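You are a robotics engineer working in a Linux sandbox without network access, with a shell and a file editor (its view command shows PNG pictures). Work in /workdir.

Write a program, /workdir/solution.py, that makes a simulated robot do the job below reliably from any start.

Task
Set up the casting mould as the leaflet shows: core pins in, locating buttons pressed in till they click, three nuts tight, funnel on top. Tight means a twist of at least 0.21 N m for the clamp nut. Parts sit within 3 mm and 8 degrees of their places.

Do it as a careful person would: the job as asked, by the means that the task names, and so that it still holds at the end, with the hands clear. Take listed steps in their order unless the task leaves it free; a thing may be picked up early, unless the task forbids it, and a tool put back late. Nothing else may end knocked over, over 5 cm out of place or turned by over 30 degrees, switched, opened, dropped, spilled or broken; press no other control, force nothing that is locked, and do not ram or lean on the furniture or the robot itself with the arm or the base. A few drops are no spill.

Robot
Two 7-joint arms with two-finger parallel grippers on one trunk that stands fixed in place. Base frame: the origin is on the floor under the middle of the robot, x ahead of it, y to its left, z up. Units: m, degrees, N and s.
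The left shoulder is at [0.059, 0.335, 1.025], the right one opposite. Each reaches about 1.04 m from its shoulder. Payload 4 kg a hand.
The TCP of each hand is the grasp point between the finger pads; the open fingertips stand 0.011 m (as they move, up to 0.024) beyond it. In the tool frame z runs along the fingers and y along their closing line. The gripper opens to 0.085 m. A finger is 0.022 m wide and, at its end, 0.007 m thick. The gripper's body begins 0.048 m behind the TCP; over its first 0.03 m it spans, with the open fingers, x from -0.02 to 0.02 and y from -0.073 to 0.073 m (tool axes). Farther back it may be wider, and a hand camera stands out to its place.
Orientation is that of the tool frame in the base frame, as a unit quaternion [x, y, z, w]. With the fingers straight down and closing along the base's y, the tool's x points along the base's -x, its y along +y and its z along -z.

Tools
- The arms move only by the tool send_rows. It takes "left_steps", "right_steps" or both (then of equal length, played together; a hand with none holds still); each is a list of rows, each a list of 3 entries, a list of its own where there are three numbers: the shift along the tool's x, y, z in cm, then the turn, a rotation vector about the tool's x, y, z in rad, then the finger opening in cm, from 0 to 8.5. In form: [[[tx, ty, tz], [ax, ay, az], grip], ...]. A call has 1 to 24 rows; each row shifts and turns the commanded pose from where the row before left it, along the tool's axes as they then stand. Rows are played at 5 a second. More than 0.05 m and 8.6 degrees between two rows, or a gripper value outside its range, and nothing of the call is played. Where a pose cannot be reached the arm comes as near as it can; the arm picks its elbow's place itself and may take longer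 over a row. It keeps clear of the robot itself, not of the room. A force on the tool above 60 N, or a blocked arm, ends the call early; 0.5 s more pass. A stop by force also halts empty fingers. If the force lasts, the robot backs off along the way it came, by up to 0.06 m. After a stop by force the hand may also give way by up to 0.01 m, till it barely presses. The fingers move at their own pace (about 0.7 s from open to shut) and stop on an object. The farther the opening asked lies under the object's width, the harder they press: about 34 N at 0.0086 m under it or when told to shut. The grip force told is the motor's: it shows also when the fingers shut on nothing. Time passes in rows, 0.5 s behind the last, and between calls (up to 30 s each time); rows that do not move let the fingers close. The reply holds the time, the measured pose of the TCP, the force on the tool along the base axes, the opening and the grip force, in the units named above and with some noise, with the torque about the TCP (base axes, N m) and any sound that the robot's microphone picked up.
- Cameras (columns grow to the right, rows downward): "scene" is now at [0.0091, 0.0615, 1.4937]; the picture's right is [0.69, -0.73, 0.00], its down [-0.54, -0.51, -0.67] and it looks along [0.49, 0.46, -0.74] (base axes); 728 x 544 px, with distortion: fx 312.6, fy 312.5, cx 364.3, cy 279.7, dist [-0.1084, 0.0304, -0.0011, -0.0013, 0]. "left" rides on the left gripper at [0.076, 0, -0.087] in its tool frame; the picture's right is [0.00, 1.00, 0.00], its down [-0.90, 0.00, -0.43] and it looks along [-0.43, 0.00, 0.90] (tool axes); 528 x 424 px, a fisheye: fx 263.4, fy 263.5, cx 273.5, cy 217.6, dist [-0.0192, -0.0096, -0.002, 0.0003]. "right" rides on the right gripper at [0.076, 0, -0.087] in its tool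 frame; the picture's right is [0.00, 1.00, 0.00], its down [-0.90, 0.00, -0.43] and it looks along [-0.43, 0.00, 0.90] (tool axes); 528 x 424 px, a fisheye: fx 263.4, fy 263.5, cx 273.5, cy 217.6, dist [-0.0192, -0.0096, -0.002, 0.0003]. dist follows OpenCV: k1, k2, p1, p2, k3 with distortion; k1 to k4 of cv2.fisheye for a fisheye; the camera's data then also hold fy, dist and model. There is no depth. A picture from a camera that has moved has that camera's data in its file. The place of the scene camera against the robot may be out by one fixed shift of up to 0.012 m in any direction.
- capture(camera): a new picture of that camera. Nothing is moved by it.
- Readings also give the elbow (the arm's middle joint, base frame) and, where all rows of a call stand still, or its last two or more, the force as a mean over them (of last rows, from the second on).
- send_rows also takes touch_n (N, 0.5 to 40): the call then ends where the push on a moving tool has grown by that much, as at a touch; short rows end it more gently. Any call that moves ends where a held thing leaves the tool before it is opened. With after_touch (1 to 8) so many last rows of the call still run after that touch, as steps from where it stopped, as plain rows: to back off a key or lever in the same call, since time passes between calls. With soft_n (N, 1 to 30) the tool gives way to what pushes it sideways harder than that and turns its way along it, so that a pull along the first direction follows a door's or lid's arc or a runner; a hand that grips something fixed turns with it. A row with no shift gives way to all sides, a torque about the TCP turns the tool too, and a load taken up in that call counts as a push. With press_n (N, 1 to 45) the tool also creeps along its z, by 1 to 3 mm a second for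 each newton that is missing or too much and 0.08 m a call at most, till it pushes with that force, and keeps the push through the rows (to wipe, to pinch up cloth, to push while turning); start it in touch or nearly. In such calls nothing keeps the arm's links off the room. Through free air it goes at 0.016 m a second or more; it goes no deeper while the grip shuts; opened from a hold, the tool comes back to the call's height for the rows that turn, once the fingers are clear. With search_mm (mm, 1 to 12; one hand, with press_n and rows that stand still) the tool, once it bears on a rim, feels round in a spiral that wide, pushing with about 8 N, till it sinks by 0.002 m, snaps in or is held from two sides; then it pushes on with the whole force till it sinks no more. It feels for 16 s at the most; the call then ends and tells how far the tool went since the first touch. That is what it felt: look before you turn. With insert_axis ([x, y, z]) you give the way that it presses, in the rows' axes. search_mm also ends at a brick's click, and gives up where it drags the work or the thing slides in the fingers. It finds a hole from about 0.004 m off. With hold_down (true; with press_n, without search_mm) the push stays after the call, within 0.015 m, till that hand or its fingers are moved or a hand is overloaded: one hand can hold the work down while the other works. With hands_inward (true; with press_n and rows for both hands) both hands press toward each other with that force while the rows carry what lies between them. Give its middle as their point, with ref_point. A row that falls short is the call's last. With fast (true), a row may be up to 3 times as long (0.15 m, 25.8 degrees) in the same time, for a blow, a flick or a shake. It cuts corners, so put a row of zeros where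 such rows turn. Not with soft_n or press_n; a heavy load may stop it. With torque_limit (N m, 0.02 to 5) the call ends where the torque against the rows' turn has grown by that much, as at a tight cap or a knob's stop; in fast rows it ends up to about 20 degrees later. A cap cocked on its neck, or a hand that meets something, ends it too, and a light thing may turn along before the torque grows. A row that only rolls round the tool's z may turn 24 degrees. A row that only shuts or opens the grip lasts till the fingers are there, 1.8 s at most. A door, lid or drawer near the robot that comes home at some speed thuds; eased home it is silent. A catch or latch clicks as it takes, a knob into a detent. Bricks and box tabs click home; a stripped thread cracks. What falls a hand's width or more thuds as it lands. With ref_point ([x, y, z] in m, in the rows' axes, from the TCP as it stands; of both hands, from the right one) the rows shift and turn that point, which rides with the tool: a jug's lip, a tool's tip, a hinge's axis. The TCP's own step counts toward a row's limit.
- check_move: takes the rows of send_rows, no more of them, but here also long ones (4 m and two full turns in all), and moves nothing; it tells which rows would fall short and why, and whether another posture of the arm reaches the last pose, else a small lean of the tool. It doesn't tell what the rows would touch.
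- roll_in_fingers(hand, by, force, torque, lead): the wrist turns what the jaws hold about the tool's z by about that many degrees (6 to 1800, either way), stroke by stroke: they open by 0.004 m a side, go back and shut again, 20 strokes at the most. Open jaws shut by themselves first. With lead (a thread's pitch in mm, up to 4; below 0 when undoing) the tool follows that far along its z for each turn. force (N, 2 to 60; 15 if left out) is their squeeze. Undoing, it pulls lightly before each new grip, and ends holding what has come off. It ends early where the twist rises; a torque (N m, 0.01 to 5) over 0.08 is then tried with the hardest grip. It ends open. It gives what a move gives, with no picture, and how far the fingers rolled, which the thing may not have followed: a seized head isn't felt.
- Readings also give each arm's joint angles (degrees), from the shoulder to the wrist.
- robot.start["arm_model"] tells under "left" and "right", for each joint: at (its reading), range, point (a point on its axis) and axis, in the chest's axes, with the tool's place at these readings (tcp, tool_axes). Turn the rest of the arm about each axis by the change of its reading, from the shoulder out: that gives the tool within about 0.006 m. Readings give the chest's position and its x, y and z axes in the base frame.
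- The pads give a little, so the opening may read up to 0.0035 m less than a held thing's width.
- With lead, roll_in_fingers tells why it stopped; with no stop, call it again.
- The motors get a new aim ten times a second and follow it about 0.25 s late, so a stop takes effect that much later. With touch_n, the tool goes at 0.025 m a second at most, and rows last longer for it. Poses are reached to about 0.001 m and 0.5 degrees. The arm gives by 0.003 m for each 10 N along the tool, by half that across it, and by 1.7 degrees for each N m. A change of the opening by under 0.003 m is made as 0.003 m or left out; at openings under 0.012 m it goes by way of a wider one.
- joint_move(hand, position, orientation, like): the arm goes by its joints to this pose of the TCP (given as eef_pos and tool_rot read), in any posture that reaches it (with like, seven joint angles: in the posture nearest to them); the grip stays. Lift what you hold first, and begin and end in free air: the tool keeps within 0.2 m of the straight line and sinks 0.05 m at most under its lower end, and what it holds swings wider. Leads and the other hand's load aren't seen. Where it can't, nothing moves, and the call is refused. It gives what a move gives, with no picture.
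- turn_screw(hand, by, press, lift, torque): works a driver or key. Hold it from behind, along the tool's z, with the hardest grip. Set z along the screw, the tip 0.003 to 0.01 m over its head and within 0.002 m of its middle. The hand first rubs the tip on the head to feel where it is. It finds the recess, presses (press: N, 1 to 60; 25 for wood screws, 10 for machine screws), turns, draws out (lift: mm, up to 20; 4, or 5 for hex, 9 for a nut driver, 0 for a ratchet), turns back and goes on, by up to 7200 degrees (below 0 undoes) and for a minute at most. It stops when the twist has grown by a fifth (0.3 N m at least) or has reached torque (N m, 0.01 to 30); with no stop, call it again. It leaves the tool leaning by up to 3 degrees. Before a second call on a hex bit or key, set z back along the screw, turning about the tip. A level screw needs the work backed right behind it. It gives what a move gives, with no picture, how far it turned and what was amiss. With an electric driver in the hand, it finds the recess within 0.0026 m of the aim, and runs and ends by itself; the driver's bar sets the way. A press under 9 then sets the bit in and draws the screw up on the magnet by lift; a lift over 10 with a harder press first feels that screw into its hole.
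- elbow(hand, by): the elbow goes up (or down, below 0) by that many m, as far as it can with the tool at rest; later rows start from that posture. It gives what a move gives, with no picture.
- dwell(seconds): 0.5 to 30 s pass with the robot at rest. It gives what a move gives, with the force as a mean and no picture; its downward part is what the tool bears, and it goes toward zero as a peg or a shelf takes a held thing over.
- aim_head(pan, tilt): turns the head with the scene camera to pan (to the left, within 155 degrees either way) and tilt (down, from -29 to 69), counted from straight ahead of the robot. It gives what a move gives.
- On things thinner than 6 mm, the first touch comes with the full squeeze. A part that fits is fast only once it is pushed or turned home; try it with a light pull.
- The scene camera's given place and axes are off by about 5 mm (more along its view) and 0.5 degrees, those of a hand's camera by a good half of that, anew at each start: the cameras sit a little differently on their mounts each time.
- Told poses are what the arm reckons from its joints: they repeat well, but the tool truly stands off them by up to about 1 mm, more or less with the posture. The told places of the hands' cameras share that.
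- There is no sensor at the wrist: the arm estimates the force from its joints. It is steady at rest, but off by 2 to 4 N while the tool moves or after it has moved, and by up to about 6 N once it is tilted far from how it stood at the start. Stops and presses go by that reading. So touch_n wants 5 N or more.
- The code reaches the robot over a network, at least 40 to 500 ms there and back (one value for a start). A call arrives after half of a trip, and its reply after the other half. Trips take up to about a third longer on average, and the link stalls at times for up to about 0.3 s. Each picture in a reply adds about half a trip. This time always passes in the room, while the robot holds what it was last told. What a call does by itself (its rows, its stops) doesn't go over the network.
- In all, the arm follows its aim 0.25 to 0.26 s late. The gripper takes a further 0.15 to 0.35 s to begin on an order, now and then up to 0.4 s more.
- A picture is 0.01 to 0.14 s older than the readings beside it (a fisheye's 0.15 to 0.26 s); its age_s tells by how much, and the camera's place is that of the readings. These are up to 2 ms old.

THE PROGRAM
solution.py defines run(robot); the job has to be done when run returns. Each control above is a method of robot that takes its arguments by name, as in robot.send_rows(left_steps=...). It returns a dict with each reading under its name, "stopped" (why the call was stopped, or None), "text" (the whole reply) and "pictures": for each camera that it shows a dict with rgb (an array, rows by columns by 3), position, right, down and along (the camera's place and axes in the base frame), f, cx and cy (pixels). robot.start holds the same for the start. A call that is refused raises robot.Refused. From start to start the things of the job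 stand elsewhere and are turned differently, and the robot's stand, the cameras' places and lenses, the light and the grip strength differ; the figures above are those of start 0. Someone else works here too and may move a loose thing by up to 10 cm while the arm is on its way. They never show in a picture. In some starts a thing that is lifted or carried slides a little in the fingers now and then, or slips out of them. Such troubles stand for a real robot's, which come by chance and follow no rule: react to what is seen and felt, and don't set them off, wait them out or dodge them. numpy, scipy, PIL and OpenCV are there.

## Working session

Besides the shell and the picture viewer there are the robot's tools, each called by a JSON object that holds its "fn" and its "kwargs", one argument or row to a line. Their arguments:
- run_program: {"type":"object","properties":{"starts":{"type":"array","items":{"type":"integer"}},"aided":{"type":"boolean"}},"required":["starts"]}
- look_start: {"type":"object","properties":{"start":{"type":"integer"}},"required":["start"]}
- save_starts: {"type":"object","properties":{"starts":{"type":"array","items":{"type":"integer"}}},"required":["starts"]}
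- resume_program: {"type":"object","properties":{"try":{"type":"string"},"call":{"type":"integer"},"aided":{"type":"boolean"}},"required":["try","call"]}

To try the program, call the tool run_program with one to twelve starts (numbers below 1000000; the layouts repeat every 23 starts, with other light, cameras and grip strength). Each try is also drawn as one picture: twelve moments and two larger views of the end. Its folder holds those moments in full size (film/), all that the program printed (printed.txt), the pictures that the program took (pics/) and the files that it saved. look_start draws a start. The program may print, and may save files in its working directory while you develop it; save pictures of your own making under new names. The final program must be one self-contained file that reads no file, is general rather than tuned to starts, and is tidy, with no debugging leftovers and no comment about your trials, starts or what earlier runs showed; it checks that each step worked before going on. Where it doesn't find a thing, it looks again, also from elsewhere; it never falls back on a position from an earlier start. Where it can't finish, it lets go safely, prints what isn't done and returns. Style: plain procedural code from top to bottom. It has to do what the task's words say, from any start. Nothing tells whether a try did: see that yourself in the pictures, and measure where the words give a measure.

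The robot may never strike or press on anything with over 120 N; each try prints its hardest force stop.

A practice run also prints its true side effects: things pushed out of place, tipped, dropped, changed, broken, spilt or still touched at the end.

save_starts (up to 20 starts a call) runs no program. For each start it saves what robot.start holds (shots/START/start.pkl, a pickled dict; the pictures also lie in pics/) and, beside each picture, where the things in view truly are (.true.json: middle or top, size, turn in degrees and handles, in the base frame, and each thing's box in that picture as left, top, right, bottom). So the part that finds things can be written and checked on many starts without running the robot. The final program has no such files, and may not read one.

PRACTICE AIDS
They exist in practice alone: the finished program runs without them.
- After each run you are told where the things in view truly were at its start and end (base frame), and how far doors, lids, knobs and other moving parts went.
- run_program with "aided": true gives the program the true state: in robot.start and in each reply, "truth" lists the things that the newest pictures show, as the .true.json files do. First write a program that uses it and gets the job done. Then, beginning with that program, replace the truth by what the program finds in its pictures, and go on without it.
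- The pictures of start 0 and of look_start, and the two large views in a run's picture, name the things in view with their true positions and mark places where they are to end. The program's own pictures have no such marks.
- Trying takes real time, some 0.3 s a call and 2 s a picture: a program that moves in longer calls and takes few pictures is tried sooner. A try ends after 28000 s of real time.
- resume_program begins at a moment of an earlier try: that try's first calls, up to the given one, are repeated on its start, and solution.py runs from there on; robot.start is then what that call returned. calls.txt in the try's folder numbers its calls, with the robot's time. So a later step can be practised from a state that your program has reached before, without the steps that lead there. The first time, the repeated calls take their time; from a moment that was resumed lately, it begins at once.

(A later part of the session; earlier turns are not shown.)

```bash
cd /workdir && ls && wc -l src/* && cat mk.sh && cat devtail.py && cat rs.sh lg.sh
```

```text
dev.py
devtail.py
e1.py
e10.py
e11.py
e12.py
e13.py
e14.py
e15.py
e16.py
e17.py
e18.py
e19.py
e2.py
e20.py
e21.py
e22.py
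e23.py
e3.py
e4.py
e5.py
e6.py
e7.py
e8.py
e9.py
ed.py
geo.py
kin.py
lg.sh
mk.sh
mont.py
off.py
off2.py
p_.py
pics
rs.sh
runs
shots
solution.py
src
st.py
start0
t_a.py
t_b.py
t_c.py
t_cal.py
t_d.py
t_e.py
t_f.py
t_find.py
t_fit.py
t_g.py
t_h.py
t_i.py
t_ik.py
t_j.py
t_k.py
t_l.py
t_m.py
t_n.py
t_o.py
t_o2.py
t_p.py
t_plan.py
t_q.py
t_r.py
t_s.py
t_t.py
t_u.py
t_v.py
t_w.py
t_x.py
tab.py
v
   70 src/10_base.py
   43 src/20_arm.py
   99 src/30_room.py
  122 src/40_move.py
  171 src/50_camera.py
  133 src/60_shapes.py
  178 src/65_fit.py
  335 src/70_find.py
  195 src/75_look.py
  253 src/80_plan.py
  330 src/85_handle.py
  133 src/90_main.py
 2062 total
#!/bin/bash
cat src/*.py "$@" > solution.py

import pickle,time,os,traceback
PICS=[]; TAG=['']; CALLS=[0]
_call=call
def call(control,**a):
    CALLS[0]+=1
    r=_call(control,**a)
    if r.get('heard') or (r['stopped'] and 'as much as was asked' not in r['stopped'] and control!='roll_in_fingers'): print('   !',CALLS[0],control,r.get('heard'),r['stopped'])
    return r
def capture(hand):
    call("dwell", seconds=0.5); CALLS[0]+=1
    o=W.robot.capture(camera=hand); c=dict(o['pictures'][hand])
    a=W.arms[hand]
    fr=[f.name for f in traceback.extract_stack()[:-1]]
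    c.update(hand=hand,tag='/'.join(fr[-4:]),truth=o.get('truth'),tool=measured(hand),width=width(hand),q=W.now[hand+'_joint angles'],pose=where(hand),time=W.now['time'],fix=a.camera_fix.copy(),top=getattr(W,'top',None),
       held=a.held and (a.held.thing.kind,a.held.position,a.held.axes),things=[(t.kind,t.position.copy(),t.axes,t.seated) for t in W.things])
    c['rgb']=cv2.imencode('.png',c['rgb'])[1]
    PICS.append(c)
    return make_view(o["pictures"][hand], hand, measured(hand), width(hand))
def dump():
    pickle.dump(PICS,open('pics.pkl','wb')); open('log.txt','w').write('\n'.join(LOG)+'\n')
def save(name):
    call("dwell", seconds=0.5)
    d={k:v for k,v in vars(W).items() if k not in('robot','now','scanned')}; d['now']={k:v for k,v in W.now.items() if k!='pictures'}
    pickle.dump(d,open('state_%s.pkl'%name,'wb')); print('[saved %s at t=%.2f]'%(name,W.now['time']))
def restore(robot,path):
    vars(W).update(pickle.load(open(path,'rb'))); W.robot=robot; W.now.update(robot.start); W.scanned=[]; W.mould_known=getattr(W,'mould_known',True)
    for t in W.things+W.spares: t.shape=SHAPES[t.kind]; t.squash=0.0; t.handled=False
NAMES={'table':'mould table','lower':'lower mould half','upper':'upper mould half','plate':'clamp plate','funnel':'pouring funnel','nut':'clamp nut','pin':'core pin','button':'locating button','rack':'?'}
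np.set_printoptions(suppress=True,linewidth=200,precision=1)
def tr(t):
    T=[x for x in (PICS[-1]['truth'] or []) if x['name']==NAMES[t.kind]]
    if not T: return ''
    x=min(T,key=lambda x:gap(x['centre'],middle(t))); m=middle(t) if t.kind!='table' else t.position+0.037*UP
    return 'true-m %s yaw %s tilt %s'%((np.array(x['centre'])-m)*1000,x['yaw'],x['tilt'])
def extra():
    return [l for l in W.now['text'].split('\n') if not l.startswith(('left_','right_','time','chest','head','left joints','right joints','stopped in'))]
def note(what,a=None,b=None):
    n='  p%d %s'%(len(PICS)-1,what)
    if what in('hover','mould','sits','over','confirm','hand'):
        print(n,a.kind,'%.2f'%a.score,(middle(a)-middle(b))*1000,'turn',np.degrees(Rotation.from_matrix(a.axes@b.axes.T).as_rotvec()),tr(a) if what!='over' else '','sq%.1f w%.1f'%(a.squash*100,1000*width(PICS[-1]['hand'])) if what=='hand' else '')
    elif what=='eased': print(n,'%.1f w%.1f F%.1f'%(W.arms[a].opening*1000,width(a)*1000,W.now[a+'_grip_force']))
    elif what=='elbow': print(n,'q3 %.0f'%W.now[a+'_joint angles'][2],(measured(a)[0]-W.arms[a].command[0])*1000,extra() if VERB[0] else '','t=%.1f'%W.now['time'])
    elif what=='way':
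        if W.arms[a].held or VERB[0]: print(n,a[0],b and ' > '.join('%.0f %.0f %.0f y%.0f t%.0f'%tuple(p*[1e3,1e3,1e3,1,1]) for p in [where(a)]+b),'t=%.1f'%W.now['time'])
    elif what=='trim': LOG.append(n+' %s %s'%(a*1000,b*1000)) if np.linalg.norm(a)>0.002 else None
    elif what=='felt': print(n,'%.1f'%(a*1000))
    elif what=='slid': print(n,a.kind,'%.2f was %.2f'%(a.score,b.score),(middle(a)-middle(b))*1000,'turn',np.degrees(Rotation.from_matrix(a.axes@b.axes.T).as_rotvec()),tr(a),'sq%.1f'%(a.squash*100))
    elif what=='down': print(n,'%.1f'%(a*1000),[np.array(W.now[h+'_contact_force']) for h in HANDS if W.arms[h].held])
    elif what=='plan': print(n,a.kind,'%.2f'%a.score,middle(a)*1000,'L%.0f'%bearing(-a.axes[:,2])*int(lying(a)),b and (b.goal,b.grip.hand,[float(x) for x in b.grip.choice],b.yaw,'%.1f'%b.cost),tr(a),'t=%.0f'%W.now['time'])
    elif what=='roll': print(n,a['stopped'],a.get('fingers rolled'),extra())
_install=install
def install(kind,index):
    save('%s%d'%(kind,index)); return _install(kind,index)
_survey=survey
def survey(askew):
    _survey(askew); print('top %.4f'%W.top,W.bench.half*1000,' '.join('%s%.2f'%(t.kind[:2],t.score) for t in W.things),'t=%.0f'%W.now['time'])
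_run=run
def run(robot):
    try: _run(robot)
    except SystemError: pass
    finally: dump()
_print=print; TROUBLES=[0]; VERB=[0]; LOG=[]
def print(*a):
    t=' '.join(map(str,a)); LOG.append(t)
    if VERB[0] or t[0] not in ' [t': _print(t[:200 if VERB[0] else 70 if t[0].islower() else 330])
_recover=recover
def recover():
    TROUBLES[0]+=1
    if TROUBLES[0]>MAXT[0]: raise SystemError('too many troubles')
    _recover()
MAXT=[4]
#!/bin/bash
# prints call number for saved states of a run
grep -o "saved .* at t=[0-9.]*" runs/$1/log.txt | while read a n b t; do t=${t#t=}; echo -n "$n: "; awk -v t=$t '$4=="dwell" && ($2-t)^2<0.006{print $1}' runs/$1/calls.txt; done
#!/bin/bash
f=runs/$1/log.txt; [ -f $f ] || f=runs/$1/printed.txt
sed '/^Traceback/,$d' $f | grep -v "roll None" | sed 's/array//; s/turn \[/t[/; s/true-m/T/; s/  */ /g; s/\[ /[/g; s/ \]/]/g; s/-0\. /0 /g; s/-0\.\]/0]/g; s/0\. /0 /g; s/ t\[0 0 0\.*\]//; s/\.0,/,/g; s/; the commanded.*//; s/send_rows //; s/ sq-*0.0 / /; s/ tilt 0//; s/the force on the tool changed by as much as was asked/touch/; s/ \[\]$//; s/the twist at the wrist rose to the torque asked for.*/tight/' | cut -c1-140 | sed -n "/${2:-.}/,/${3:-zzz}/p"
```

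```bash
cd /workdir && cat src/10_base.py src/20_arm.py src/30_room.py src/40_move.py
```

```text
"""Sets up the casting mould in the leaflet's order.

Lengths are in m and angles in degrees. A hand pose is [x, y, z, yaw, tilt]: the hand camera looks along
yaw, the fingers lean that way by tilt, and they always close along a level line.
"""
import heapq
from contextlib import suppress
from functools import lru_cache
from itertools import combinations, islice, product
from types import SimpleNamespace as Record

import cv2
import numpy as np
from scipy.spatial.transform import Rotation

HANDS = ("left", "right")
UP = np.array([0.0, 0.0, 1.0])
WIDE = 0.085
STEPS = {"lower": 1, "pin": 3, "button": 3, "upper": 1, "plate": 1, "nut": 3, "funnel": 1}

W = Record()  # the robot, its latest readings and all that is known of the bench


class Trouble(Exception):
    """A step did not work; the caller looks again and retries."""


# ---------------------------------------------------------------- geometry

def wrap(angle, period=360.0):
    return (angle + period / 2) % period - period / 2


def heading(angle):
    a = np.radians(angle)
    return np.stack([np.cos(a), np.sin(a), np.zeros_like(a)], -1)


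def bearing(v):
    return np.degrees(np.arctan2(v[1], v[0]))


def gap(a, b):
    return float(np.hypot(a[0] - b[0], a[1] - b[1]))


def unit(v):
    return v / (np.linalg.norm(v, axis=-1, keepdims=True) + 1e-12)


def turn_z(angle):
    c, s = np.cos(np.radians(angle)), np.sin(np.radians(angle))
    return np.array([[c, -s, 0], [s, c, 0], [0, 0, 1]])


def turn_y(angle):
    c, s = np.cos(np.radians(angle)), np.sin(np.radians(angle))
    return np.array([[c, 0, s], [0, 1, 0], [-s, 0, c]])


def turn_by(rotvec):
    return cv2.Rodrigues(np.array(rotvec, float))[0]


def tool_axes(pose):
    return turn_z(pose[3]) @ turn_y(180 - pose[4])


def shifted(pose, by):
    return np.r_[pose[:3] + by, pose[3:]]


# ---------------------------------------------------------------- the arm's reach

def read_arm(hand):
    """Link lengths, shoulder and joint signs from the robot's own model."""
    model = W.robot.start["arm_model"][hand]
    points, axes = np.array(model["point"]), np.array(model["axis"])
    links = [UP, points[3] - points[1], points[5] - points[3], np.array(model["tcp"]) - points[5]]
    return Record(shoulder=np.r_[points[0, :2], points[1, 2]] + W.robot.start["chest position"],
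                  lengths=[np.linalg.norm(link) for link in links[1:]],
                  signs=[np.sign(axes[2 * i] @ links[i]) for i in range(4)],
                  opening=WIDE, command=None, camera_fix=np.zeros(6), held=None)


def posture(hand, pose):
    """Joint angles, elbow and wrist with the elbow up, and how near the arm is to a limit (1 = at it)."""
    arm = W.arms[hand]
    upper, fore, tool = arm.lengths
    axes = tool_axes(pose)
    wrist = pose[:3] - tool * axes[:, 2]
    to_wrist = wrist - arm.shoulder
    span, level, swing = np.linalg.norm(to_wrist), np.hypot(*to_wrist[:2]), bearing(to_wrist)
    bend = np.arccos(np.clip((span ** 2 - upper ** 2 - fore ** 2) / (2 * upper * fore), -1, 1))
    lean = np.arctan2(level, to_wrist[2]) - np.arctan2(fore * np.sin(bend), upper + fore * np.cos(bend))
    lean, bend = np.degrees([lean, bend])
    elbow = arm.shoulder + upper * turn_z(swing) @ turn_y(lean)[:, 2]
    m = turn_y(-lean - bend) @ turn_z(-swing) @ axes
    twist, nod = bearing(m[:, 2]), np.degrees(np.arccos(np.clip(m[2, 2], -1, 1)))
    roll = np.degrees(np.arctan2(-m[2, 1], m[2, 0]))
    s = arm.signs
    joints = np.array([s[0] * swing, lean, 0, bend, s[2] * twist, nod, s[3] * roll])
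    strain = max(abs(span - 0.5) / 0.222, abs(nod - 66) / 47, abs(twist) / 115, abs(roll) / 164,
                 abs(swing) / 140, 0.19 / max(level, 0.01))
    return Record(joints=joints, elbow=elbow, wrist=wrist, strain=strain)


def unwound(hand, pose, roll=None):
    """The pose with its yaw in the full turn that has the wrist at about that roll, or well away from its stops."""
    if roll is None:
        roll = posture(hand, pose).joints[6]
    middle = bearing(pose[:3] - W.arms[hand].shoulder) + 180 - roll * W.arms[hand].signs[3]
    return np.r_[pose[:3], middle + wrap(pose[3] - middle), pose[4]]


# ---------------------------------------------------------------- keeping clear of things

def tip_reach(opening):
    """How far the fingertips stand beyond the TCP; they swing forward as they shut."""
    return np.sqrt(0.0575 ** 2 - (opening / 2 - 0.0057) ** 2) - 0.0332


@lru_cache(maxsize=None)
def hand_balls(opening):
    """The hand as balls [x, y, z, radius] in the tool frame; the first 48 are the two pads."""
    half, tip = opening * 500, tip_reach(opening) * 1000
    outer = 63 - 8 * (1 - opening / WIDE)
    finger = [(x, half + 3.5, tip - 3.5 - 4.4 * k, 3.5) for x in (-7.8, 0, 7.8) for k in range(8)]
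    links = [(x, half + 8.5, tip - 11 - 6 * k, 5) for x in (-3, 3) for k in range(6)]
    links += [(x, half + y, tip - z, 7) for x in (-6.5, 6.5) for y, z in ((8, 44), (16, 47), (25, 50))]
    for s in np.linspace(0.17, 1, 6):
        links.append((0, (half + 25) * (1 - s) + outer * s, (tip - 50) * (1 - s) - (70 + half * 0.45) * s, 9))
        links += [(x, (half + 7.5) * (1 - s) + 13 * s, (tip - 48) * (1 - s) - 78 * s, 7) for x in (-12.5, 12.5)]
    links += [(0, 20, -70, 20), (0, 40, -86, 16), (-38, 8, -96, 16), (-38, 8, -112, 16), (50, 26, -155, 25)]
    body = [(0, 0, -68, 20), (80, 0, -98, 20), (55, 0, -112, 12), (50, 0, -155, 25)]
    body += [(x, y, -110, 14) for x, y, _ in 25 * heading(np.arange(0, 360, 45))]
    body += [(0, 0, -z, 41 if z < 200 else 49) for z in range(135, 320, 30)]
    mirror = np.array([1, -1, 1, 1])
    return np.vstack([finger, finger * mirror, links, links * mirror, body]) / 1000


def post(centre, radius, top):
    return [centre[0], centre[1], 0, 0, 0, radius, top]


def block(centre, yaw, half_length, half_width, top):
    return [centre[0], centre[1], yaw, half_length, half_width, 0, top]


def distances(points, solids):
    """Distance from each point to the nearest of the upright solids made by post() and block()."""
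    solids = np.asarray(solids)
    dx, dy = points[:, :1] - solids[:, 0], points[:, 1:2] - solids[:, 1]
    c, s = np.cos(np.radians(solids[:, 2])), np.sin(np.radians(solids[:, 2]))
    u, v = np.abs(dx * c + dy * s) - solids[:, 3], np.abs(dy * c - dx * s) - solids[:, 4]
    side = np.hypot(np.maximum(u, 0), np.maximum(v, 0)) + np.minimum(np.maximum(u, v), 0) - solids[:, 5]
    above = points[:, 2:] - solids[:, 6]
    return (np.hypot(np.maximum(side, 0), np.maximum(above, 0)) + np.minimum(np.maximum(side, above), 0)).min(1)


def clearance(hand, pose, balls, solids):
    """Least distance of hand, load and forearm from the solids; -1 if the pose is out of reach."""
    arm = posture(hand, pose)
    if arm.strain > 1:
        return -1.0
    forearm = np.linspace(arm.wrist, arm.elbow, 5)
    points = np.vstack([balls[:, :3] @ tool_axes(pose).T + pose[:3], forearm])
    return float((distances(points, solids) - np.r_[balls[:, 3], [0.06] * 5]).min())


def effort(a, b):
    return np.linalg.norm(a[:3] - b[:3]) + 0.0012 * abs(a[3] - b[3]) + 0.002 * abs(a[4] - b[4])


def find_way(hand, start, goal, balls, solids, margin=0.012):
    """The shortest chain of straight moves that stays in reach and clear, or None. A load is kept low and over the bench."""
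    shoulder = W.arms[hand].shoulder
    nodes = [start, goal]
    tilts = {start[4], goal[4]} | (set() if W.arms[hand].held else {0.0})
    for end in (start, goal):
        inward = heading(bearing(shoulder - end[:3]))
        for lift in (0.0, 0.03, 0.07, 0.12, 0.2, 0.3):
            for pull in (-0.1, 0.0, 0.04, 0.1, 0.22):
                nodes += [np.r_[end[:3] + lift * UP + pull * inward, end[3], tilt] for tilt in tilts]
    nodes = nodes[:2] + [n for n in nodes[2:] if clearance(hand, n, balls, solids) > margin]
    tolls = [0.03 + (2 * max(n[2] - start[2], 0) + 0.3 * ~on_bench(n[:3], 0.06) if W.arms[hand].held else 0) for n in nodes]
    ends = [(end, clearance(hand, end, balls, solids)) for end in (start, goal)]

    def free(a, b):
        count = int(effort(a, b) / 0.012) + 2
        for s in sorted(np.linspace(0, 1, count + 1)[1:-1], key=lambda s: abs(s - 0.5)):
            pose = a + s * (b - a)
            need = min([margin] + [room - 0.001 + 0.15 * effort(np.r_[pose[:2], end[2], pose[3:]], end) for end, room in ends])
            if clearance(hand, pose, balls, solids) < need:
                return False
        return True

    ways, offers = {}, [(0.0, 0.0, 0, [])]
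    for _ in range(1500):
        if not offers:
            break
        _, cost, i, before = heapq.heappop(offers)
        if i in ways or (before and not free(nodes[before[-1]], nodes[i])):
            continue
        ways[i] = before + [i]
        if i == 1:
            return [nodes[k] for k in ways[i][1:]]
        for k, node in enumerate(nodes):
            if k not in ways:
                total = cost + effort(nodes[i], node) + tolls[k]
                heapq.heappush(offers, (total + 1.3 * effort(node, goal), total, k, ways[i]))
    return None


# ---------------------------------------------------------------- moving

def call(control, **arguments):
    try:
        reply = getattr(W.robot, control)(**arguments)
    except W.robot.Refused as refusal:
        raise Trouble("%s was refused: %s" % (control, refusal))
    W.now.update(reply)
    W.sounds += str(reply.get("heard", ""))
    return reply


def measured(hand):
    return np.array(W.now[hand + "_eef_pos"]), Rotation.from_quat(W.now[hand + "_tool_rot"]).as_matrix()


def width(hand):
    return W.now[hand + "_gripper_width"]


def where(hand):
    position, axes = measured(hand)
    yaw = bearing(axes[:, 1]) - 90
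    tilt = np.degrees(np.arctan2(axes[:, 2] @ heading(yaw), -axes[2, 2]))
    return unwound(hand, np.r_[position, yaw, tilt], W.now[hand + "_joint angles"][6])


def rows_through(hand, poses, pace):
    """Rows that lead from the pose last commanded through the poses, pace metres a row at most."""
    position, axes = W.arms[hand].command
    last, rows = np.r_[position, where(hand)[3:]], []
    for pose in poses:
        step = pose - last
        count = int(max(np.linalg.norm(step[:3]) / pace, np.hypot(*step[3:]) / min(8.0, 330 * pace))) + 1
        for k in range(1, count + 1):
            then = last + step * k / count
            turn = Rotation.from_matrix(axes.T @ tool_axes(then)).as_rotvec()
            rows.append([(100 * axes.T @ (then[:3] - position)).tolist(), turn.tolist(), 100 * W.arms[hand].opening])
            position, axes = then[:3], tool_axes(then)
        last = pose
    return rows


def play(hand, rows, goal=None, **options):
    """Plays the rows, which end at the goal unless they are stopped. Tells why they were stopped, if they were."""
    arm = W.arms[hand]
    rows = rows + [[[0, 0, 0], [0, 0, 0], 100 * arm.opening]] * 2
    for first in range(0, len(rows), 24):
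        stopped = call("send_rows", **{hand + "_steps": rows[first:first + 24]}, **options)["stopped"]
        if stopped:
            break
    position, axes = arm.command = measured(hand)
    if goal and not stopped and np.linalg.norm(position - goal[0]) < 0.003 and np.abs(axes - goal[1]).max() < 0.03:
        arm.command = goal
    if arm.held and not arm.opening and (width(hand) < 0.005 or "left the tool" in str(stopped)):
        raise Trouble("the %s slipped out of the fingers" % drop(hand).kind)
    return stopped


def follow(hand, poses, pace=0.04, **options):
    """Moves in straight lines through the poses."""
    return play(hand, rows_through(hand, poses, pace), (poses[-1][:3], tool_axes(poses[-1])), **options)


def lose(kind, place):
    """Lists a part as lying somewhere near the place."""
    thing = part(kind, np.r_[place[:2], W.top])
    thing.astray = True
    W.things.append(thing)
    return thing


def drop(hand):
    """Takes note that the held part has left the fingers."""
    arm = W.arms[hand]
    position, axes = measured(hand)
    held, arm.held = arm.held, None
    return lose(held.thing.kind, position + axes @ held.position)


def settle(hand, pose):
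    """Goes to the pose and trims away what the joints' friction leaves. Tells whether that was all that held it back."""
    arm, trim = W.arms[hand], np.zeros(3)
    follow(hand, [pose], pace=0.02)
    for _ in range(4):
        position, axes = measured(hand)
        off, askew = position - pose[:3], Rotation.from_matrix(axes @ tool_axes(pose).T).as_rotvec()
        trim += 0.6 * off
        if np.linalg.norm(trim) > 0.003 or (np.linalg.norm(off) < 0.0006 and np.linalg.norm(askew) < 0.004):
            break
        arm.command = (arm.command[0] + 0.6 * off, turn_by(0.6 * askew) @ arm.command[1])
        follow(hand, [pose])
    note("trim", trim, off)
    return np.linalg.norm(trim) <= 0.003


def set_opening(hand, opening):
    W.arms[hand].opening = opening
    call("send_rows", **{hand + "_steps": [[[0, 0, 0], [0, 0, 0], 100 * opening]]})


def swing_to(hand, pose):
    """Moves by the joints, into the elbow-up posture that the plans assume."""
    call("joint_move", hand=hand, position=pose[:3].tolist(), like=posture(hand, pose).joints.tolist(),
         orientation=Rotation.from_matrix(tool_axes(pose)).as_quat().tolist())
    W.arms[hand].command = measured(hand)


def lift_elbow(hand):
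    """Brings the elbow back up to where the plans assume it, if it has swung aside."""
    if np.linalg.norm(W.now[hand + "_elbow"] - posture(hand, where(hand)).elbow) > 0.06:
        with suppress(Trouble):
            call("elbow", hand=hand, by=0.3)
            note("elbow", hand)


def rest_pose(hand):
    side = 1 if hand == "left" else -1
    place = W.arms[hand].shoulder + 0.36 * heading(40 * side) + 0.2 * UP
    return unwound(hand, np.r_[place, -10 * side, 0])
```

```bash
cd /workdir && cat src/50_camera.py src/60_shapes.py src/65_fit.py
```

```text
# ---------------------------------------------------------------- cameras

def make_view(picture, hand=None, tool=None, opening=WIDE):
    """A picture with its lens and place; the pixels that the hand or the lens' rim hide are marked."""
    view = Record(hand=hand, lens=picture, rgb=picture["rgb"].astype(np.float32), channels={}, tool=tool,
                  told=(np.array(picture["position"], float),
                        np.array([picture["right"], picture["down"], picture["along"]], float).T))
    usable = np.ones(view.rgb.shape[:2], np.uint8)
    if hand:
        rows, columns = np.indices(usable.shape)
        usable[np.hypot(columns - columns.mean(), rows - rows.mean()) > 0.5 * usable.shape[1]] = 0
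        balls = hand_balls(opening)
        balls = balls[balls[:, 2] > -0.09]
        centres = balls[:, :3] @ tool[1].T + tool[0]
        sizes = 1.1 * picture["f"] * balls[:, 3] / np.linalg.norm(centres - eye(view)[0], axis=1)
        for pixel, size in zip(project(view, centres), sizes):
            cv2.circle(usable, (round(pixel[0]), round(pixel[1])), round(size) + 3, 0, -1)
    usable[:2] = usable[-2:] = usable[:, :2] = usable[:, -2:] = 0
    view.usable = usable
    return view


def capture(hand):
    """A picture from a hand's camera, once the arm has come to rest."""
    call("dwell", seconds=0.5)
    return make_view(W.robot.capture(camera=hand)["pictures"][hand], hand, measured(hand), width(hand))


def eye(view, fix=None):
    """Place and axes of the camera, with the error of its mount taken out."""
    position, axes = view.told
    if fix is None and view.hand:
        fix = W.arms[view.hand].camera_fix
    return view.told if fix is None else (position + axes @ fix[:3], axes @ turn_by(fix[3:6]))


def lens_radius(lens, angle):
    """Distance from the picture's middle, in focal lengths, of a ray at this angle to the axis."""
    k = lens["dist"]
    if lens["model"] == "fisheye":
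        return angle * np.polyval([k[3], k[2], k[1], k[0], 1], angle ** 2)
    slope = np.tan(np.minimum(angle, 1.3))
    return slope * np.polyval([k[4], k[1], k[0], 1], slope ** 2)


def project(view, points):
    position, axes = eye(view)
    local = (points - position) @ axes
    aside = np.hypot(local[..., 0], local[..., 1]) + 1e-12
    lens = view.lens
    scale = lens_radius(lens, np.minimum(np.arctan2(aside, local[..., 2]), 1.5)) / aside
    return local[..., :2] * scale[..., None] * [lens["f"], lens["fy"]] + [lens["cx"], lens["cy"]]


def on_level(view, pixels, z, fix=None):
    """Where the rays through the pixels meet the level plane at height z."""
    lens = view.lens
    flat = (pixels - np.array([lens["cx"], lens["cy"]])) / [lens["f"], lens["fy"]]
    angles = np.linspace(0, 1.25, 500)
    angle = np.interp(np.linalg.norm(flat, axis=-1), lens_radius(lens, angles), angles)[..., None]
    position, axes = eye(view, fix)
    ray = np.concatenate([unit(flat) * np.sin(angle), np.cos(angle)], -1) @ axes.T
    return position + ray * ((z - position[2]) / np.minimum(ray[..., 2:], -1e-3))


def sample(image, pixels, method=cv2.INTER_LINEAR):
    return cv2.remap(image, pixels.astype(np.float32), None, method)


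def level_grid(centre, z, half, step):
    offsets = np.arange(-half, half, step)
    x, y = np.meshgrid(centre[0] + offsets, centre[1] + offsets)
    return np.stack([x, y, np.full_like(x, z)], -1)


def from_above(view, grid):
    """The picture laid onto a level grid, and which of its cells the picture shows."""
    pixels = project(view, grid)
    return sample(view.rgb, pixels, cv2.INTER_CUBIC), sample(view.usable, pixels, cv2.INTER_NEAREST) > 0


def blur(image, sigma):
    return cv2.GaussianBlur(np.asarray(image, np.float32), (0, 0), sigma)


def balance(view):
    """Scales the colours so that the grey bench top reads 1 in each."""
    colours, shown = from_above(view, level_grid(W.middle, W.top, 0.25, 0.005))
    colours = colours[shown] if shown.sum() > 200 else view.rgb[view.usable > 0]
    greyish = colours[np.ptp(colours, axis=1) < 0.3 * colours.max(1)]
    typical = np.median(greyish.mean(1))
    view.rgb = view.rgb / np.median(greyish[np.abs(greyish.mean(1) - typical) < 0.3 * typical], axis=0)
    view.rgb, view.channels = view.rgb.astype(np.float32), {}
    return view


def grain(view, grid, step):
    """The bench's fine pattern as seen from above, and where there is nothing but that pattern."""
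    colours, shown = from_above(view, grid)
    light = np.log(np.maximum(colours.mean(2), 0.05))
    pattern = blur(light, 0.0008 / step) - blur(light, 0.004 / step)
    smooth = blur(colours, 0.002 / step)
    plain = shown & (np.abs(pattern) < 0.2) & (np.ptp(smooth, axis=2) < 0.17 * smooth.mean(2))
    plain &= (smooth.mean(2) > 0.55) & (smooth.mean(2) < 1.35)
    size = int(0.008 / step) | 1
    return pattern, cv2.erode(plain.astype(np.uint8), np.ones((size, size))) > 0


def match_grain(views, step, reach):
    """For pairs of views, each view's number with the pixels at which it shows the same bench spots as the other."""
    grid = level_grid(W.middle, W.top, 0.42, step)
    grains = [grain(view, grid, step) for view in views]
    half, slack, matches = 14, int(reach / step) + 1, []
    spots = range(half + slack, len(grid) - half - slack, 2 * half - 6)
    for i, j in combinations(range(len(views)), 2):
        (first, first_plain), (second, second_plain) = grains[i], grains[j]
        pairs = []
        for row, column in product(spots, spots):
            patch = np.s_[row - half:row + half + 1, column - half:column + half + 1]
            if not (first_plain[patch].all() and second_plain[patch].mean() > 0.9):
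                continue
            around = second[row - half - slack:row + half + slack + 1, column - half - slack:column + half + slack + 1]
            likeness = cv2.matchTemplate(around, first[patch], cv2.TM_CCOEFF_NORMED)
            _, best, _, (x, y) = cv2.minMaxLoc(likeness)
            if best > 0.5 and 0 < x < 2 * slack and 0 < y < 2 * slack:
                shift = [x + peak(*likeness[y, x - 1:x + 2]) - slack, y + peak(*likeness[y - 1:y + 2, x]) - slack, 0]
                pairs.append([grid[row, column], grid[row, column] + step * np.array(shift)])
        if pairs:
            pairs = np.array(pairs)
            matches.append([(i, project(views[i], pairs[:, 0])), (j, project(views[j], pairs[:, 1]))])
    return matches


def peak(before, at, after):
    """Offset of a parabola's top from the middle of three samples."""
    return np.clip(0.5 * (before - after) / np.minimum(before - 2 * at + after, -1e-9), -1, 1)


def calibrate(views, step, reach, height_doubt=0.005):
    """Finds the bench's height and the cameras' mounting errors that make the views agree on the grain.

    The unknowns are the height, six for each camera's mount, and six for the small error of each view's pose.
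    """
    rows, misses = [], []
    for pair in match_grain(views, step, reach):
        row, miss = np.zeros((pair[0][1].size, 13 + 6 * len(views))), 0
        for sign, (k, pixels) in zip((1, -1), pair):
            view, fix = views[k], W.arms[views[k].hand].camera_fix
            spots = [on_level(view, pixels, W.top + d[0], fix + d[1:])[:, :2].ravel() for d in 1e-5 * np.eye(8, 7)]
            slopes = sign * (np.array(spots[:7]) - spots[7]).T / 1e-5
            row[:, 0] += slopes[:, 0]
            for first in (1 + 6 * HANDS.index(view.hand), 13 + 6 * k):
                row[:, first:first + 6] += slopes[:, 1:]
            miss -= sign * spots[7]
        rows.append(row)
        misses.append(miss)
    if sum(map(len, misses)) < 50:
        raise Trouble("too little of the bench top is seen to set the cameras by")
    rows, misses = np.vstack(rows), np.concatenate(misses)
    spread = np.r_[height_doubt, np.tile(np.repeat([0.002, 0.004], 3), 2), np.tile(np.repeat([0.0004, 0.0008], 3), len(views))]
    so_far = np.r_[0, W.arms["left"].camera_fix, W.arms["right"].camera_fix, np.zeros(6 * len(views))]
    change = np.zeros(len(spread))
    for scale in np.geomspace(reach, 0.25 * step, 8):
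        trust = 1 / (scale ** 2 + (misses - rows @ change) ** 2)
        change = np.linalg.solve(rows.T @ (rows * trust[:, None]) + np.diag(spread ** -2),
                                 rows.T @ (trust * misses) - so_far * spread ** -2)
    W.top += change[0]
    W.arms["left"].camera_fix += change[1:7]
    W.arms["right"].camera_fix += change[7:13]


# ---------------------------------------------------------------- the parts' shapes

STUD_CIRCLE, BUTTON_CIRCLE, PIN_CIRCLE = 0.064, 0.039, 0.0358
TABLE_TOP, STUD_TOP, HALF, PLATE, RACK_TOP = 0.014, 0.074, 0.016, 0.008, 0.016
SUNK = {"pin": 0.009, "button": 0.007, "funnel": 0.014}  # how deep a part sits in its hole
LEAFLET_WIDTH, LEAFLET_HEIGHT, LEAFLET_DEPTH = 0.42, 0.265, 0.134
THIRDS = np.array([0.0, 120.0, 240.0])
RACK_HOLES = np.array([[x, y, RACK_TOP] for y in (-0.021, 0.021) for x in (-0.045, 0, 0.045)])


def wall(centre, radius, low, high, hole=False, sign=1, arc=(0, 360)):
    """Points along an upright round wall: rows of x, y, low, high, outward x and y, sign of the contrast."""
    count = max(10, int(np.radians(arc[1] - arc[0]) * radius / 0.004))
    out = heading(arc[0] + (np.arange(count) + 0.5) * (arc[1] - arc[0]) / count)[:, :2]
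    return np.c_[centre[:2] + radius * out, np.tile([low, high], (count, 1)), -out if hole else out, [sign] * count]


def straight_wall(start, end, low, high):
    """Like wall(), for a flat face that has the part on its left."""
    count = int(gap(start, end) / 0.004)
    out = unit(np.array([end[1] - start[1], start[0] - end[0]]))
    return np.c_[np.linspace(start[:2], end[:2], count), np.tile([low, high, *out, 1], (count, 1))]


def holes(circle, first, radius, z, sign=1):
    return [wall(circle * heading(a), radius, z, z, True, sign) for a in first + THIRDS]


def lathe(*profile, at=(0, 0, 0)):
    """A convex turned piece from (radius, height) pairs in mm, from the bottom up."""
    profile = [(0, profile[0][1]), *profile, (0, profile[-1][1])]
    return Record(at=np.array(at, float), profile=np.array(profile) / 1000)


def shape(channel, radius, height, walls=(), pieces=(), sign=1, contrast=0.1, period=120):
    return Record(channel=channel, radius=radius, height=height, pieces=pieces, sign=sign, contrast=contrast,
                  period=period, walls=np.vstack(walls) if walls else np.zeros((0, 7)))


def plate_walls():
    walls = [wall(0 * UP, 0.0182, 0, PLATE, True)]
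    for a in THIRDS:
        along, across = heading(a), 0.011 * heading(a + 90)
        walls += [wall(STUD_CIRCLE * along, 0.011, 0, PLATE, arc=(a - 90, a + 90)),
                  wall(STUD_CIRCLE * along, 0.0045, PLATE, PLATE, True),
                  wall(0 * UP, 0.031, 0, PLATE, arc=(a + 28, a + 92)),
                  straight_wall(0.033 * along - across, STUD_CIRCLE * along - across, 0, PLATE),
                  straight_wall(STUD_CIRCLE * along + across, 0.033 * along + across, 0, PLATE)]
    return walls


def rack_walls():
    corners = np.array([[1, 1], [-1, 1], [-1, -1], [1, -1], [1, 1]]) * [0.066, 0.036]
    return ([straight_wall(a, b, 0, RACK_TOP) for a, b in zip(corners, corners[1:])]
            + [wall(hole, 0.0047, RACK_TOP, RACK_TOP, True) for hole in RACK_HOLES])


def studs(lowest):
    return [lathe((4, 1000 * lowest), (4, 70), (3, 74), at=STUD_CIRCLE * heading(a)) for a in THIRDS]


SHAPES = {
    "table": shape("light", 0.08, TABLE_TOP, [wall(0 * UP, 0.08, TABLE_TOP, TABLE_TOP, sign=0)], studs(0.016),
                   sign=0, contrast=0.05),
    "lower": shape("red", 0.075, HALF, [wall(0 * UP, 0.075, 0, HALF), wall(0 * UP, 0.0175, HALF, HALF, True),
                                        *holes(STUD_CIRCLE, 0, 0.0045, HALF), *holes(BUTTON_CIRCLE, 0, 0.0045, HALF),
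                                        *holes(PIN_CIRCLE, 60, 0.0045, HALF)]),
    "upper": shape("dark", 0.075, HALF, [wall(0 * UP, 0.075, 0, HALF), wall(0 * UP, 0.0175, HALF, HALF, True, -1),
                                         *holes(STUD_CIRCLE, 0, 0.0045, HALF, -1),
                                         *holes(BUTTON_CIRCLE, 0, 0.0072, HALF, -1),
                                         *holes(PIN_CIRCLE, 60, 0.0072, HALF, -1)]),
    "plate": shape("blue", 0.075, PLATE, plate_walls()),
    "rack": shape("red", 0.077, RACK_TOP, rack_walls(), contrast=0.05, period=180),
    "funnel": shape("sharp", 0.027, 0.046, [wall(0 * UP, 0.0235, 0.046, 0.046, sign=0)],
                    [lathe((15, 0), (17, 3), (17, 14)), lathe((22, 14), (27, 22), (27, 46))], sign=0, contrast=0.03, period=0),
    "nut": shape("yellow", 0.015, 0.014, [wall(0 * UP, 0.0035, 0.014, 0.014, True)],
                 [lathe((8, 0), (8, 5.5)), lathe((14.2, 5.5), (14.8, 6.1), (14.8, 13.4), (14.2, 14))], period=0),
    "pin": shape("yellow", 0.0065, 0.024, period=0,
                 pieces=[lathe((2.4, 0), (3.7, 2), (3.7, 8.5)), lathe((5, 8.5), (6, 9.3), (6, 18.5), (4.3, 23.8))]),
    "button": shape("sharp", 0.0065, 0.0196, sign=0, contrast=0.02, period=0,
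                    pieces=[lathe((2.4, 0), (4.3, 2), (4.3, 7.1)), lathe((6.5, 7.1), (6.5, 16), (4, 19.6))]),
}


def part(kind, position, axes=None):
    """A part's origin is the middle of its underside, and its z points up when it stands as in the mould."""
    return Record(kind=kind, shape=SHAPES[kind], position=np.array(position, float), axes=np.eye(3) if axes is None else axes,
                  score=0.0, squash=0.0, seated=kind == "table", astray=False, handled=False, failures=0)


def middle(thing):
    return thing.position + thing.axes[:, 2] * thing.shape.height / 2


def yaw_of(thing):
    return bearing(thing.axes[:, 0])


def lying(thing):
    return abs(thing.axes[2, 2]) < 0.7


def small(thing):
    return thing.shape.radius < 0.01


def ring(thing):
    """Whether the part is one of the three that go over the studs."""
    return thing.kind in ("lower", "upper", "plate")


def rubber(thing):
    return thing.kind in ("lower", "upper")


def those(kind):
    return [thing for thing in W.things if thing.kind == kind]


def the(kind):
    if not those(kind):
        raise Trouble("the %s is not found" % kind)
    return those(kind)[0]


def others(*skip):
    return [thing for thing in W.things if not any(thing is other for other in skip)]


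def mould():
    return [thing for thing in W.things if thing.seated]


# ---------------------------------------------------------------- fitting shapes to pictures

FAR = (16, 12, 8, 6, 4, 3, 2, 1.5, 1.5)  # shrinking search ranges in pixels, for a part that may be well off


def channel(view, name):
    """An image in which a part of that colour is brighter than what lies around it."""
    if name not in view.channels:
        red, green, blue = np.moveaxis(blur(view.rgb, 0.6), 2, 0)
        light = (red + green + blue) / 3
        yellow = ((red + green) / 2 - blue) / (light + 0.3)
        level = np.log(light + 0.1)
        view.channels[name] = {"red": red - (green + blue) / 2, "blue": blue - red, "yellow": yellow,
                               "light": level, "dark": -level, "sharp": blur(level, 0.7) - blur(level, 2.5)}[name]
    return view.channels[name]


def lathe_outline(piece, camera, creases):
    """Points and outward normals along the outline of a turned piece, all in the part's frame."""
    camera = camera - piece.at
    radius, height = piece.profile.T
    slope = unit(np.c_[np.diff(height), -np.diff(radius)])

    def rim(k, angles):
        out = heading(angles)
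        facing = [(slope[j, 0] * (out @ camera - radius[k]) + slope[j, 1] * (camera[2] - height[k])) for j in (k - 1, k)]
        normals = [slope[j, 0] * out + slope[j, 1] * UP for j in (k - 1, k)]
        seen = np.maximum(*facing) > 0 if creases and slope[k - 1] @ slope[k] < 0.2 else facing[0] * facing[1] < 0
        normal = np.cross(np.cross(UP, out), radius[k] * out + height[k] * UP - camera)
        normal *= np.sign((normal * (normals[0] + normals[1])).sum(1))[:, None]
        return np.c_[radius[k] * out + height[k] * UP, unit(normal)][seen]

    spacing = 0.0012 if radius.max() < 0.01 else 0.0025
    found = [rim(k, np.arange(0, 360, np.degrees(spacing / radius[k]))) for k in range(1, len(radius) - 1)]
    for k in range(1, len(radius) - 2):
        cosine = (radius[k] - slope[k, 1] * (camera[2] - height[k]) / slope[k, 0]) / np.hypot(*camera[:2])
        count = int(gap(piece.profile[k], piece.profile[k + 1]) / spacing)
        steps = piece.profile[k] + np.outer((np.arange(count) + 0.5) / max(count, 1), piece.profile[k + 1] - piece.profile[k])
        for side in (-1, 1) if abs(cosine) < 1 else ():
            out = heading(bearing(camera) + side * np.degrees(np.arccos(cosine)))
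            found.append(np.c_[steps[:, :1] * out + steps[:, 1:] * UP, np.tile(slope[k, 0] * out + slope[k, 1] * UP, (count, 1))])
    found = np.vstack(found)
    return found[:, :3] + piece.at, found[:, 3:]


def overlaps(piece, points, camera, beyond):
    """Which of the lines of sight pass through the piece, on their way to the points or up to that far beyond."""
    sight = unit(points - camera)
    centre = piece.at + piece.profile[:, 1].mean() * UP
    size = np.hypot(piece.profile[:, 0].max(), np.ptp(piece.profile[:, 1]) / 2)
    along = (sight @ (centre - camera))[:, None] + np.linspace(-size, size, 41)
    probes = camera + sight[:, None] * along[..., None] - piece.at
    allowed = np.interp(probes[..., 2], piece.profile[1:-1, 1], piece.profile[1:-1, 0], left=-1, right=-1)
    within = along < np.linalg.norm(points - camera, axis=1, keepdims=True) + beyond
    return (within & (np.hypot(probes[..., 0], probes[..., 1]) < allowed + 0.0003)).any(1)


def squashing(view, points):
    """The way that the points of a rubber part go as the fingers squash it."""
    position, axes = view.tool
    return np.outer((position - points) @ axes[:, 1], axes[:, 1])


def outline(thing, view, solids=()):
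    """The part's visible edges: points, their pixels, outward directions in the picture, signs of contrast."""
    form, position = thing.shape, eye(view)[0]
    camera = (position - thing.position) @ thing.axes
    walls = form.walls
    seen = ((camera[:2] - walls[:, :2]) * walls[:, 4:6]).sum(1) > 0
    points = np.c_[walls[:, :2], np.where(seen, walls[:, 2], walls[:, 3])]
    out = np.c_[walls[:, 4:6], np.zeros(len(walls))]
    normals = unit(np.cross(np.cross(UP, out), points - camera))
    normals *= np.sign((normals * out).sum(1))[:, None]
    edges = [np.c_[points, normals, walls[:, 6]]]
    for piece in form.pieces:
        points, normals = lathe_outline(piece, camera, form.sign == 0)
        free = np.ones(len(points), bool)
        for other in form.pieces:
            if other is not piece and gap(other.at, piece.at) < 0.001:
                free &= ~overlaps(other, points, camera, form.sign)
        edges.append(np.c_[points, normals, np.full(len(points), form.sign)][free])
    edges = np.vstack(edges)
    points, normals = edges[:, :3] @ thing.axes.T + thing.position, edges[:, 3:6] @ thing.axes.T
    points += thing.squash * squashing(view, points)
    pixels = project(view, points)
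    shown = sample(view.usable, pixels[None], cv2.INTER_NEAREST)[0] > 0
    near = [solid for solid in solids if gap(solid, thing.position) < 0.2 and solid[6] > points[:, 2].min()]
    if near:
        probes = points[:, None] + unit(position - points)[:, None] * np.arange(0.003, 0.1, 0.004)[:, None]
        shown &= distances(probes.reshape(-1, 3), near).reshape(len(points), -1).min(1) > 0.0007
    directions = unit(project(view, points + 0.0005 * normals) - pixels)
    return Record(points=points[shown], pixels=pixels[shown], directions=directions[shown], signs=edges[shown, 6],
                  share=shown.mean())


def edge_strength(view, thing, edges, pixels):
    """How sharply the part's colour ends at the pixels (any number of sets of them, in rows)."""
    image = channel(view, thing.shape.channel)

    def drop(directions):
        return sample(image, pixels - 0.7 * directions) - sample(image, pixels + 0.7 * directions)

    across = drop(edges.directions)
    if (edges.signs == 0).any():
        across = np.where(edges.signs == 0, np.abs(across) - np.abs(drop(edges.directions[:, ::-1] * [1, -1])), across)
    return across * np.where(edges.signs < 0, -1, 1) / thing.shape.contrast


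def moved(thing, shift, rotvec=(0, 0, 0), about=None):
    """A copy, shifted and turned about its middle or another point."""
    turn, centre = turn_by(rotvec), middle(thing) if about is None else about
    copy = Record(**vars(thing))
    copy.position, copy.axes = centre + shift + turn @ (thing.position - centre), turn @ thing.axes
    return copy


def search(thing, views, reach, step, turns=(0,), solids=()):
    """The best place for the part among level shifts within reach and the given turns.

    Its score tells how much of the outline lies on edges; the views may disagree by a step.
    """
    grid = level_grid([step / 2, step / 2], 0, reach + step / 2, step)
    shifts, best = grid.reshape(-1, 3), None
    for turn in turns:
        trial = moved(thing, 0, np.radians(turn) * UP)
        total, count = np.zeros(grid.shape[:2]), 20
        for view in views:
            edges = outline(trial, view, solids)
            if len(edges.points):
                slide = [(project(view, edges.points + 0.001 * axis) - edges.pixels) / 0.001 for axis in np.eye(3)[:2]]
                pixels = edges.pixels + shifts[:, :1, None] * slide[0] + shifts[:, 1:2, None] * slide[1]
                scores = np.tanh(edge_strength(view, trial, edges, pixels)).sum(1).reshape(total.shape)
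                total += (scores + cv2.dilate(scores, np.ones((3, 3)))) / 2
                count += len(edges.points)
        if best is None or total.max() / count > best.score:
            best = moved(trial, shifts[total.argmax()])
            best.score = total.max() / count
    return best


def refine(thing, views, freedom, solids=(), frame=np.eye(3), ranges=(4, 3, 2, 1.5, 1.5)):
    """Fits the part to the edges near it.

    freedom: how far it may shift along the frame's axes, turn about them and, if given, be squashed by the fingers.
    """
    freedom = np.maximum(np.r_[freedom[:3], np.radians(freedom[3:6]), sum(freedom[6:])], 1e-7)
    so_far = np.zeros(7)
    for reach in ranges:
        offsets = np.arange(-reach - 0.5, reach + 0.6, 0.5)
        rows, misses, weights = [], [], []
        for view in views:
            edges = outline(thing, view, solids)
            if len(edges.points) < 5:
                continue
            strength = edge_strength(view, thing, edges, edges.pixels + offsets[:, None, None] * edges.directions)
            best = 1 + (strength * np.exp(-0.5 * (offsets[:, None] / reach) ** 2))[1:-1].argmax(0)
            around = [strength[best + k, np.arange(len(best))] for k in (-1, 0, 1)]
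            misses.append(offsets[best] + 0.5 * peak(*around))
            weights.append(np.clip(around[1], 0, 1) ** 2 * (around[1] >= np.maximum(around[0], around[2])))
            pull = np.stack([((project(view, edges.points + 1e-4 * axis) - edges.pixels) * edges.directions).sum(1)
                             for axis in np.eye(3)], 1) / 1e-4
            rows.append(np.c_[pull @ frame, np.cross(edges.points - middle(thing), pull) @ frame,
                              (pull * squashing(view, edges.points)).sum(1)])
        if not rows:
            break
        rows, misses, weights, step = np.vstack(rows), np.concatenate(misses), np.concatenate(weights), np.zeros(7)
        for _ in range(4):
            trust = weights / (1 + ((misses - rows @ step) / (0.3 * reach)) ** 2)
            step = np.linalg.solve(rows.T @ (rows * trust[:, None]) + np.diag(freedom ** -2),
                                   rows.T @ (trust * misses) - so_far * freedom ** -2)
        so_far += step
        thing = moved(thing, frame @ step[:3], frame @ step[3:6])
        thing.squash += step[6]
    scored = moved(thing, 0)
    scored.score = search(thing, views, 0.0004, 0.0004, solids=solids).score * resemblance(thing, views, solids)
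    return scored
```

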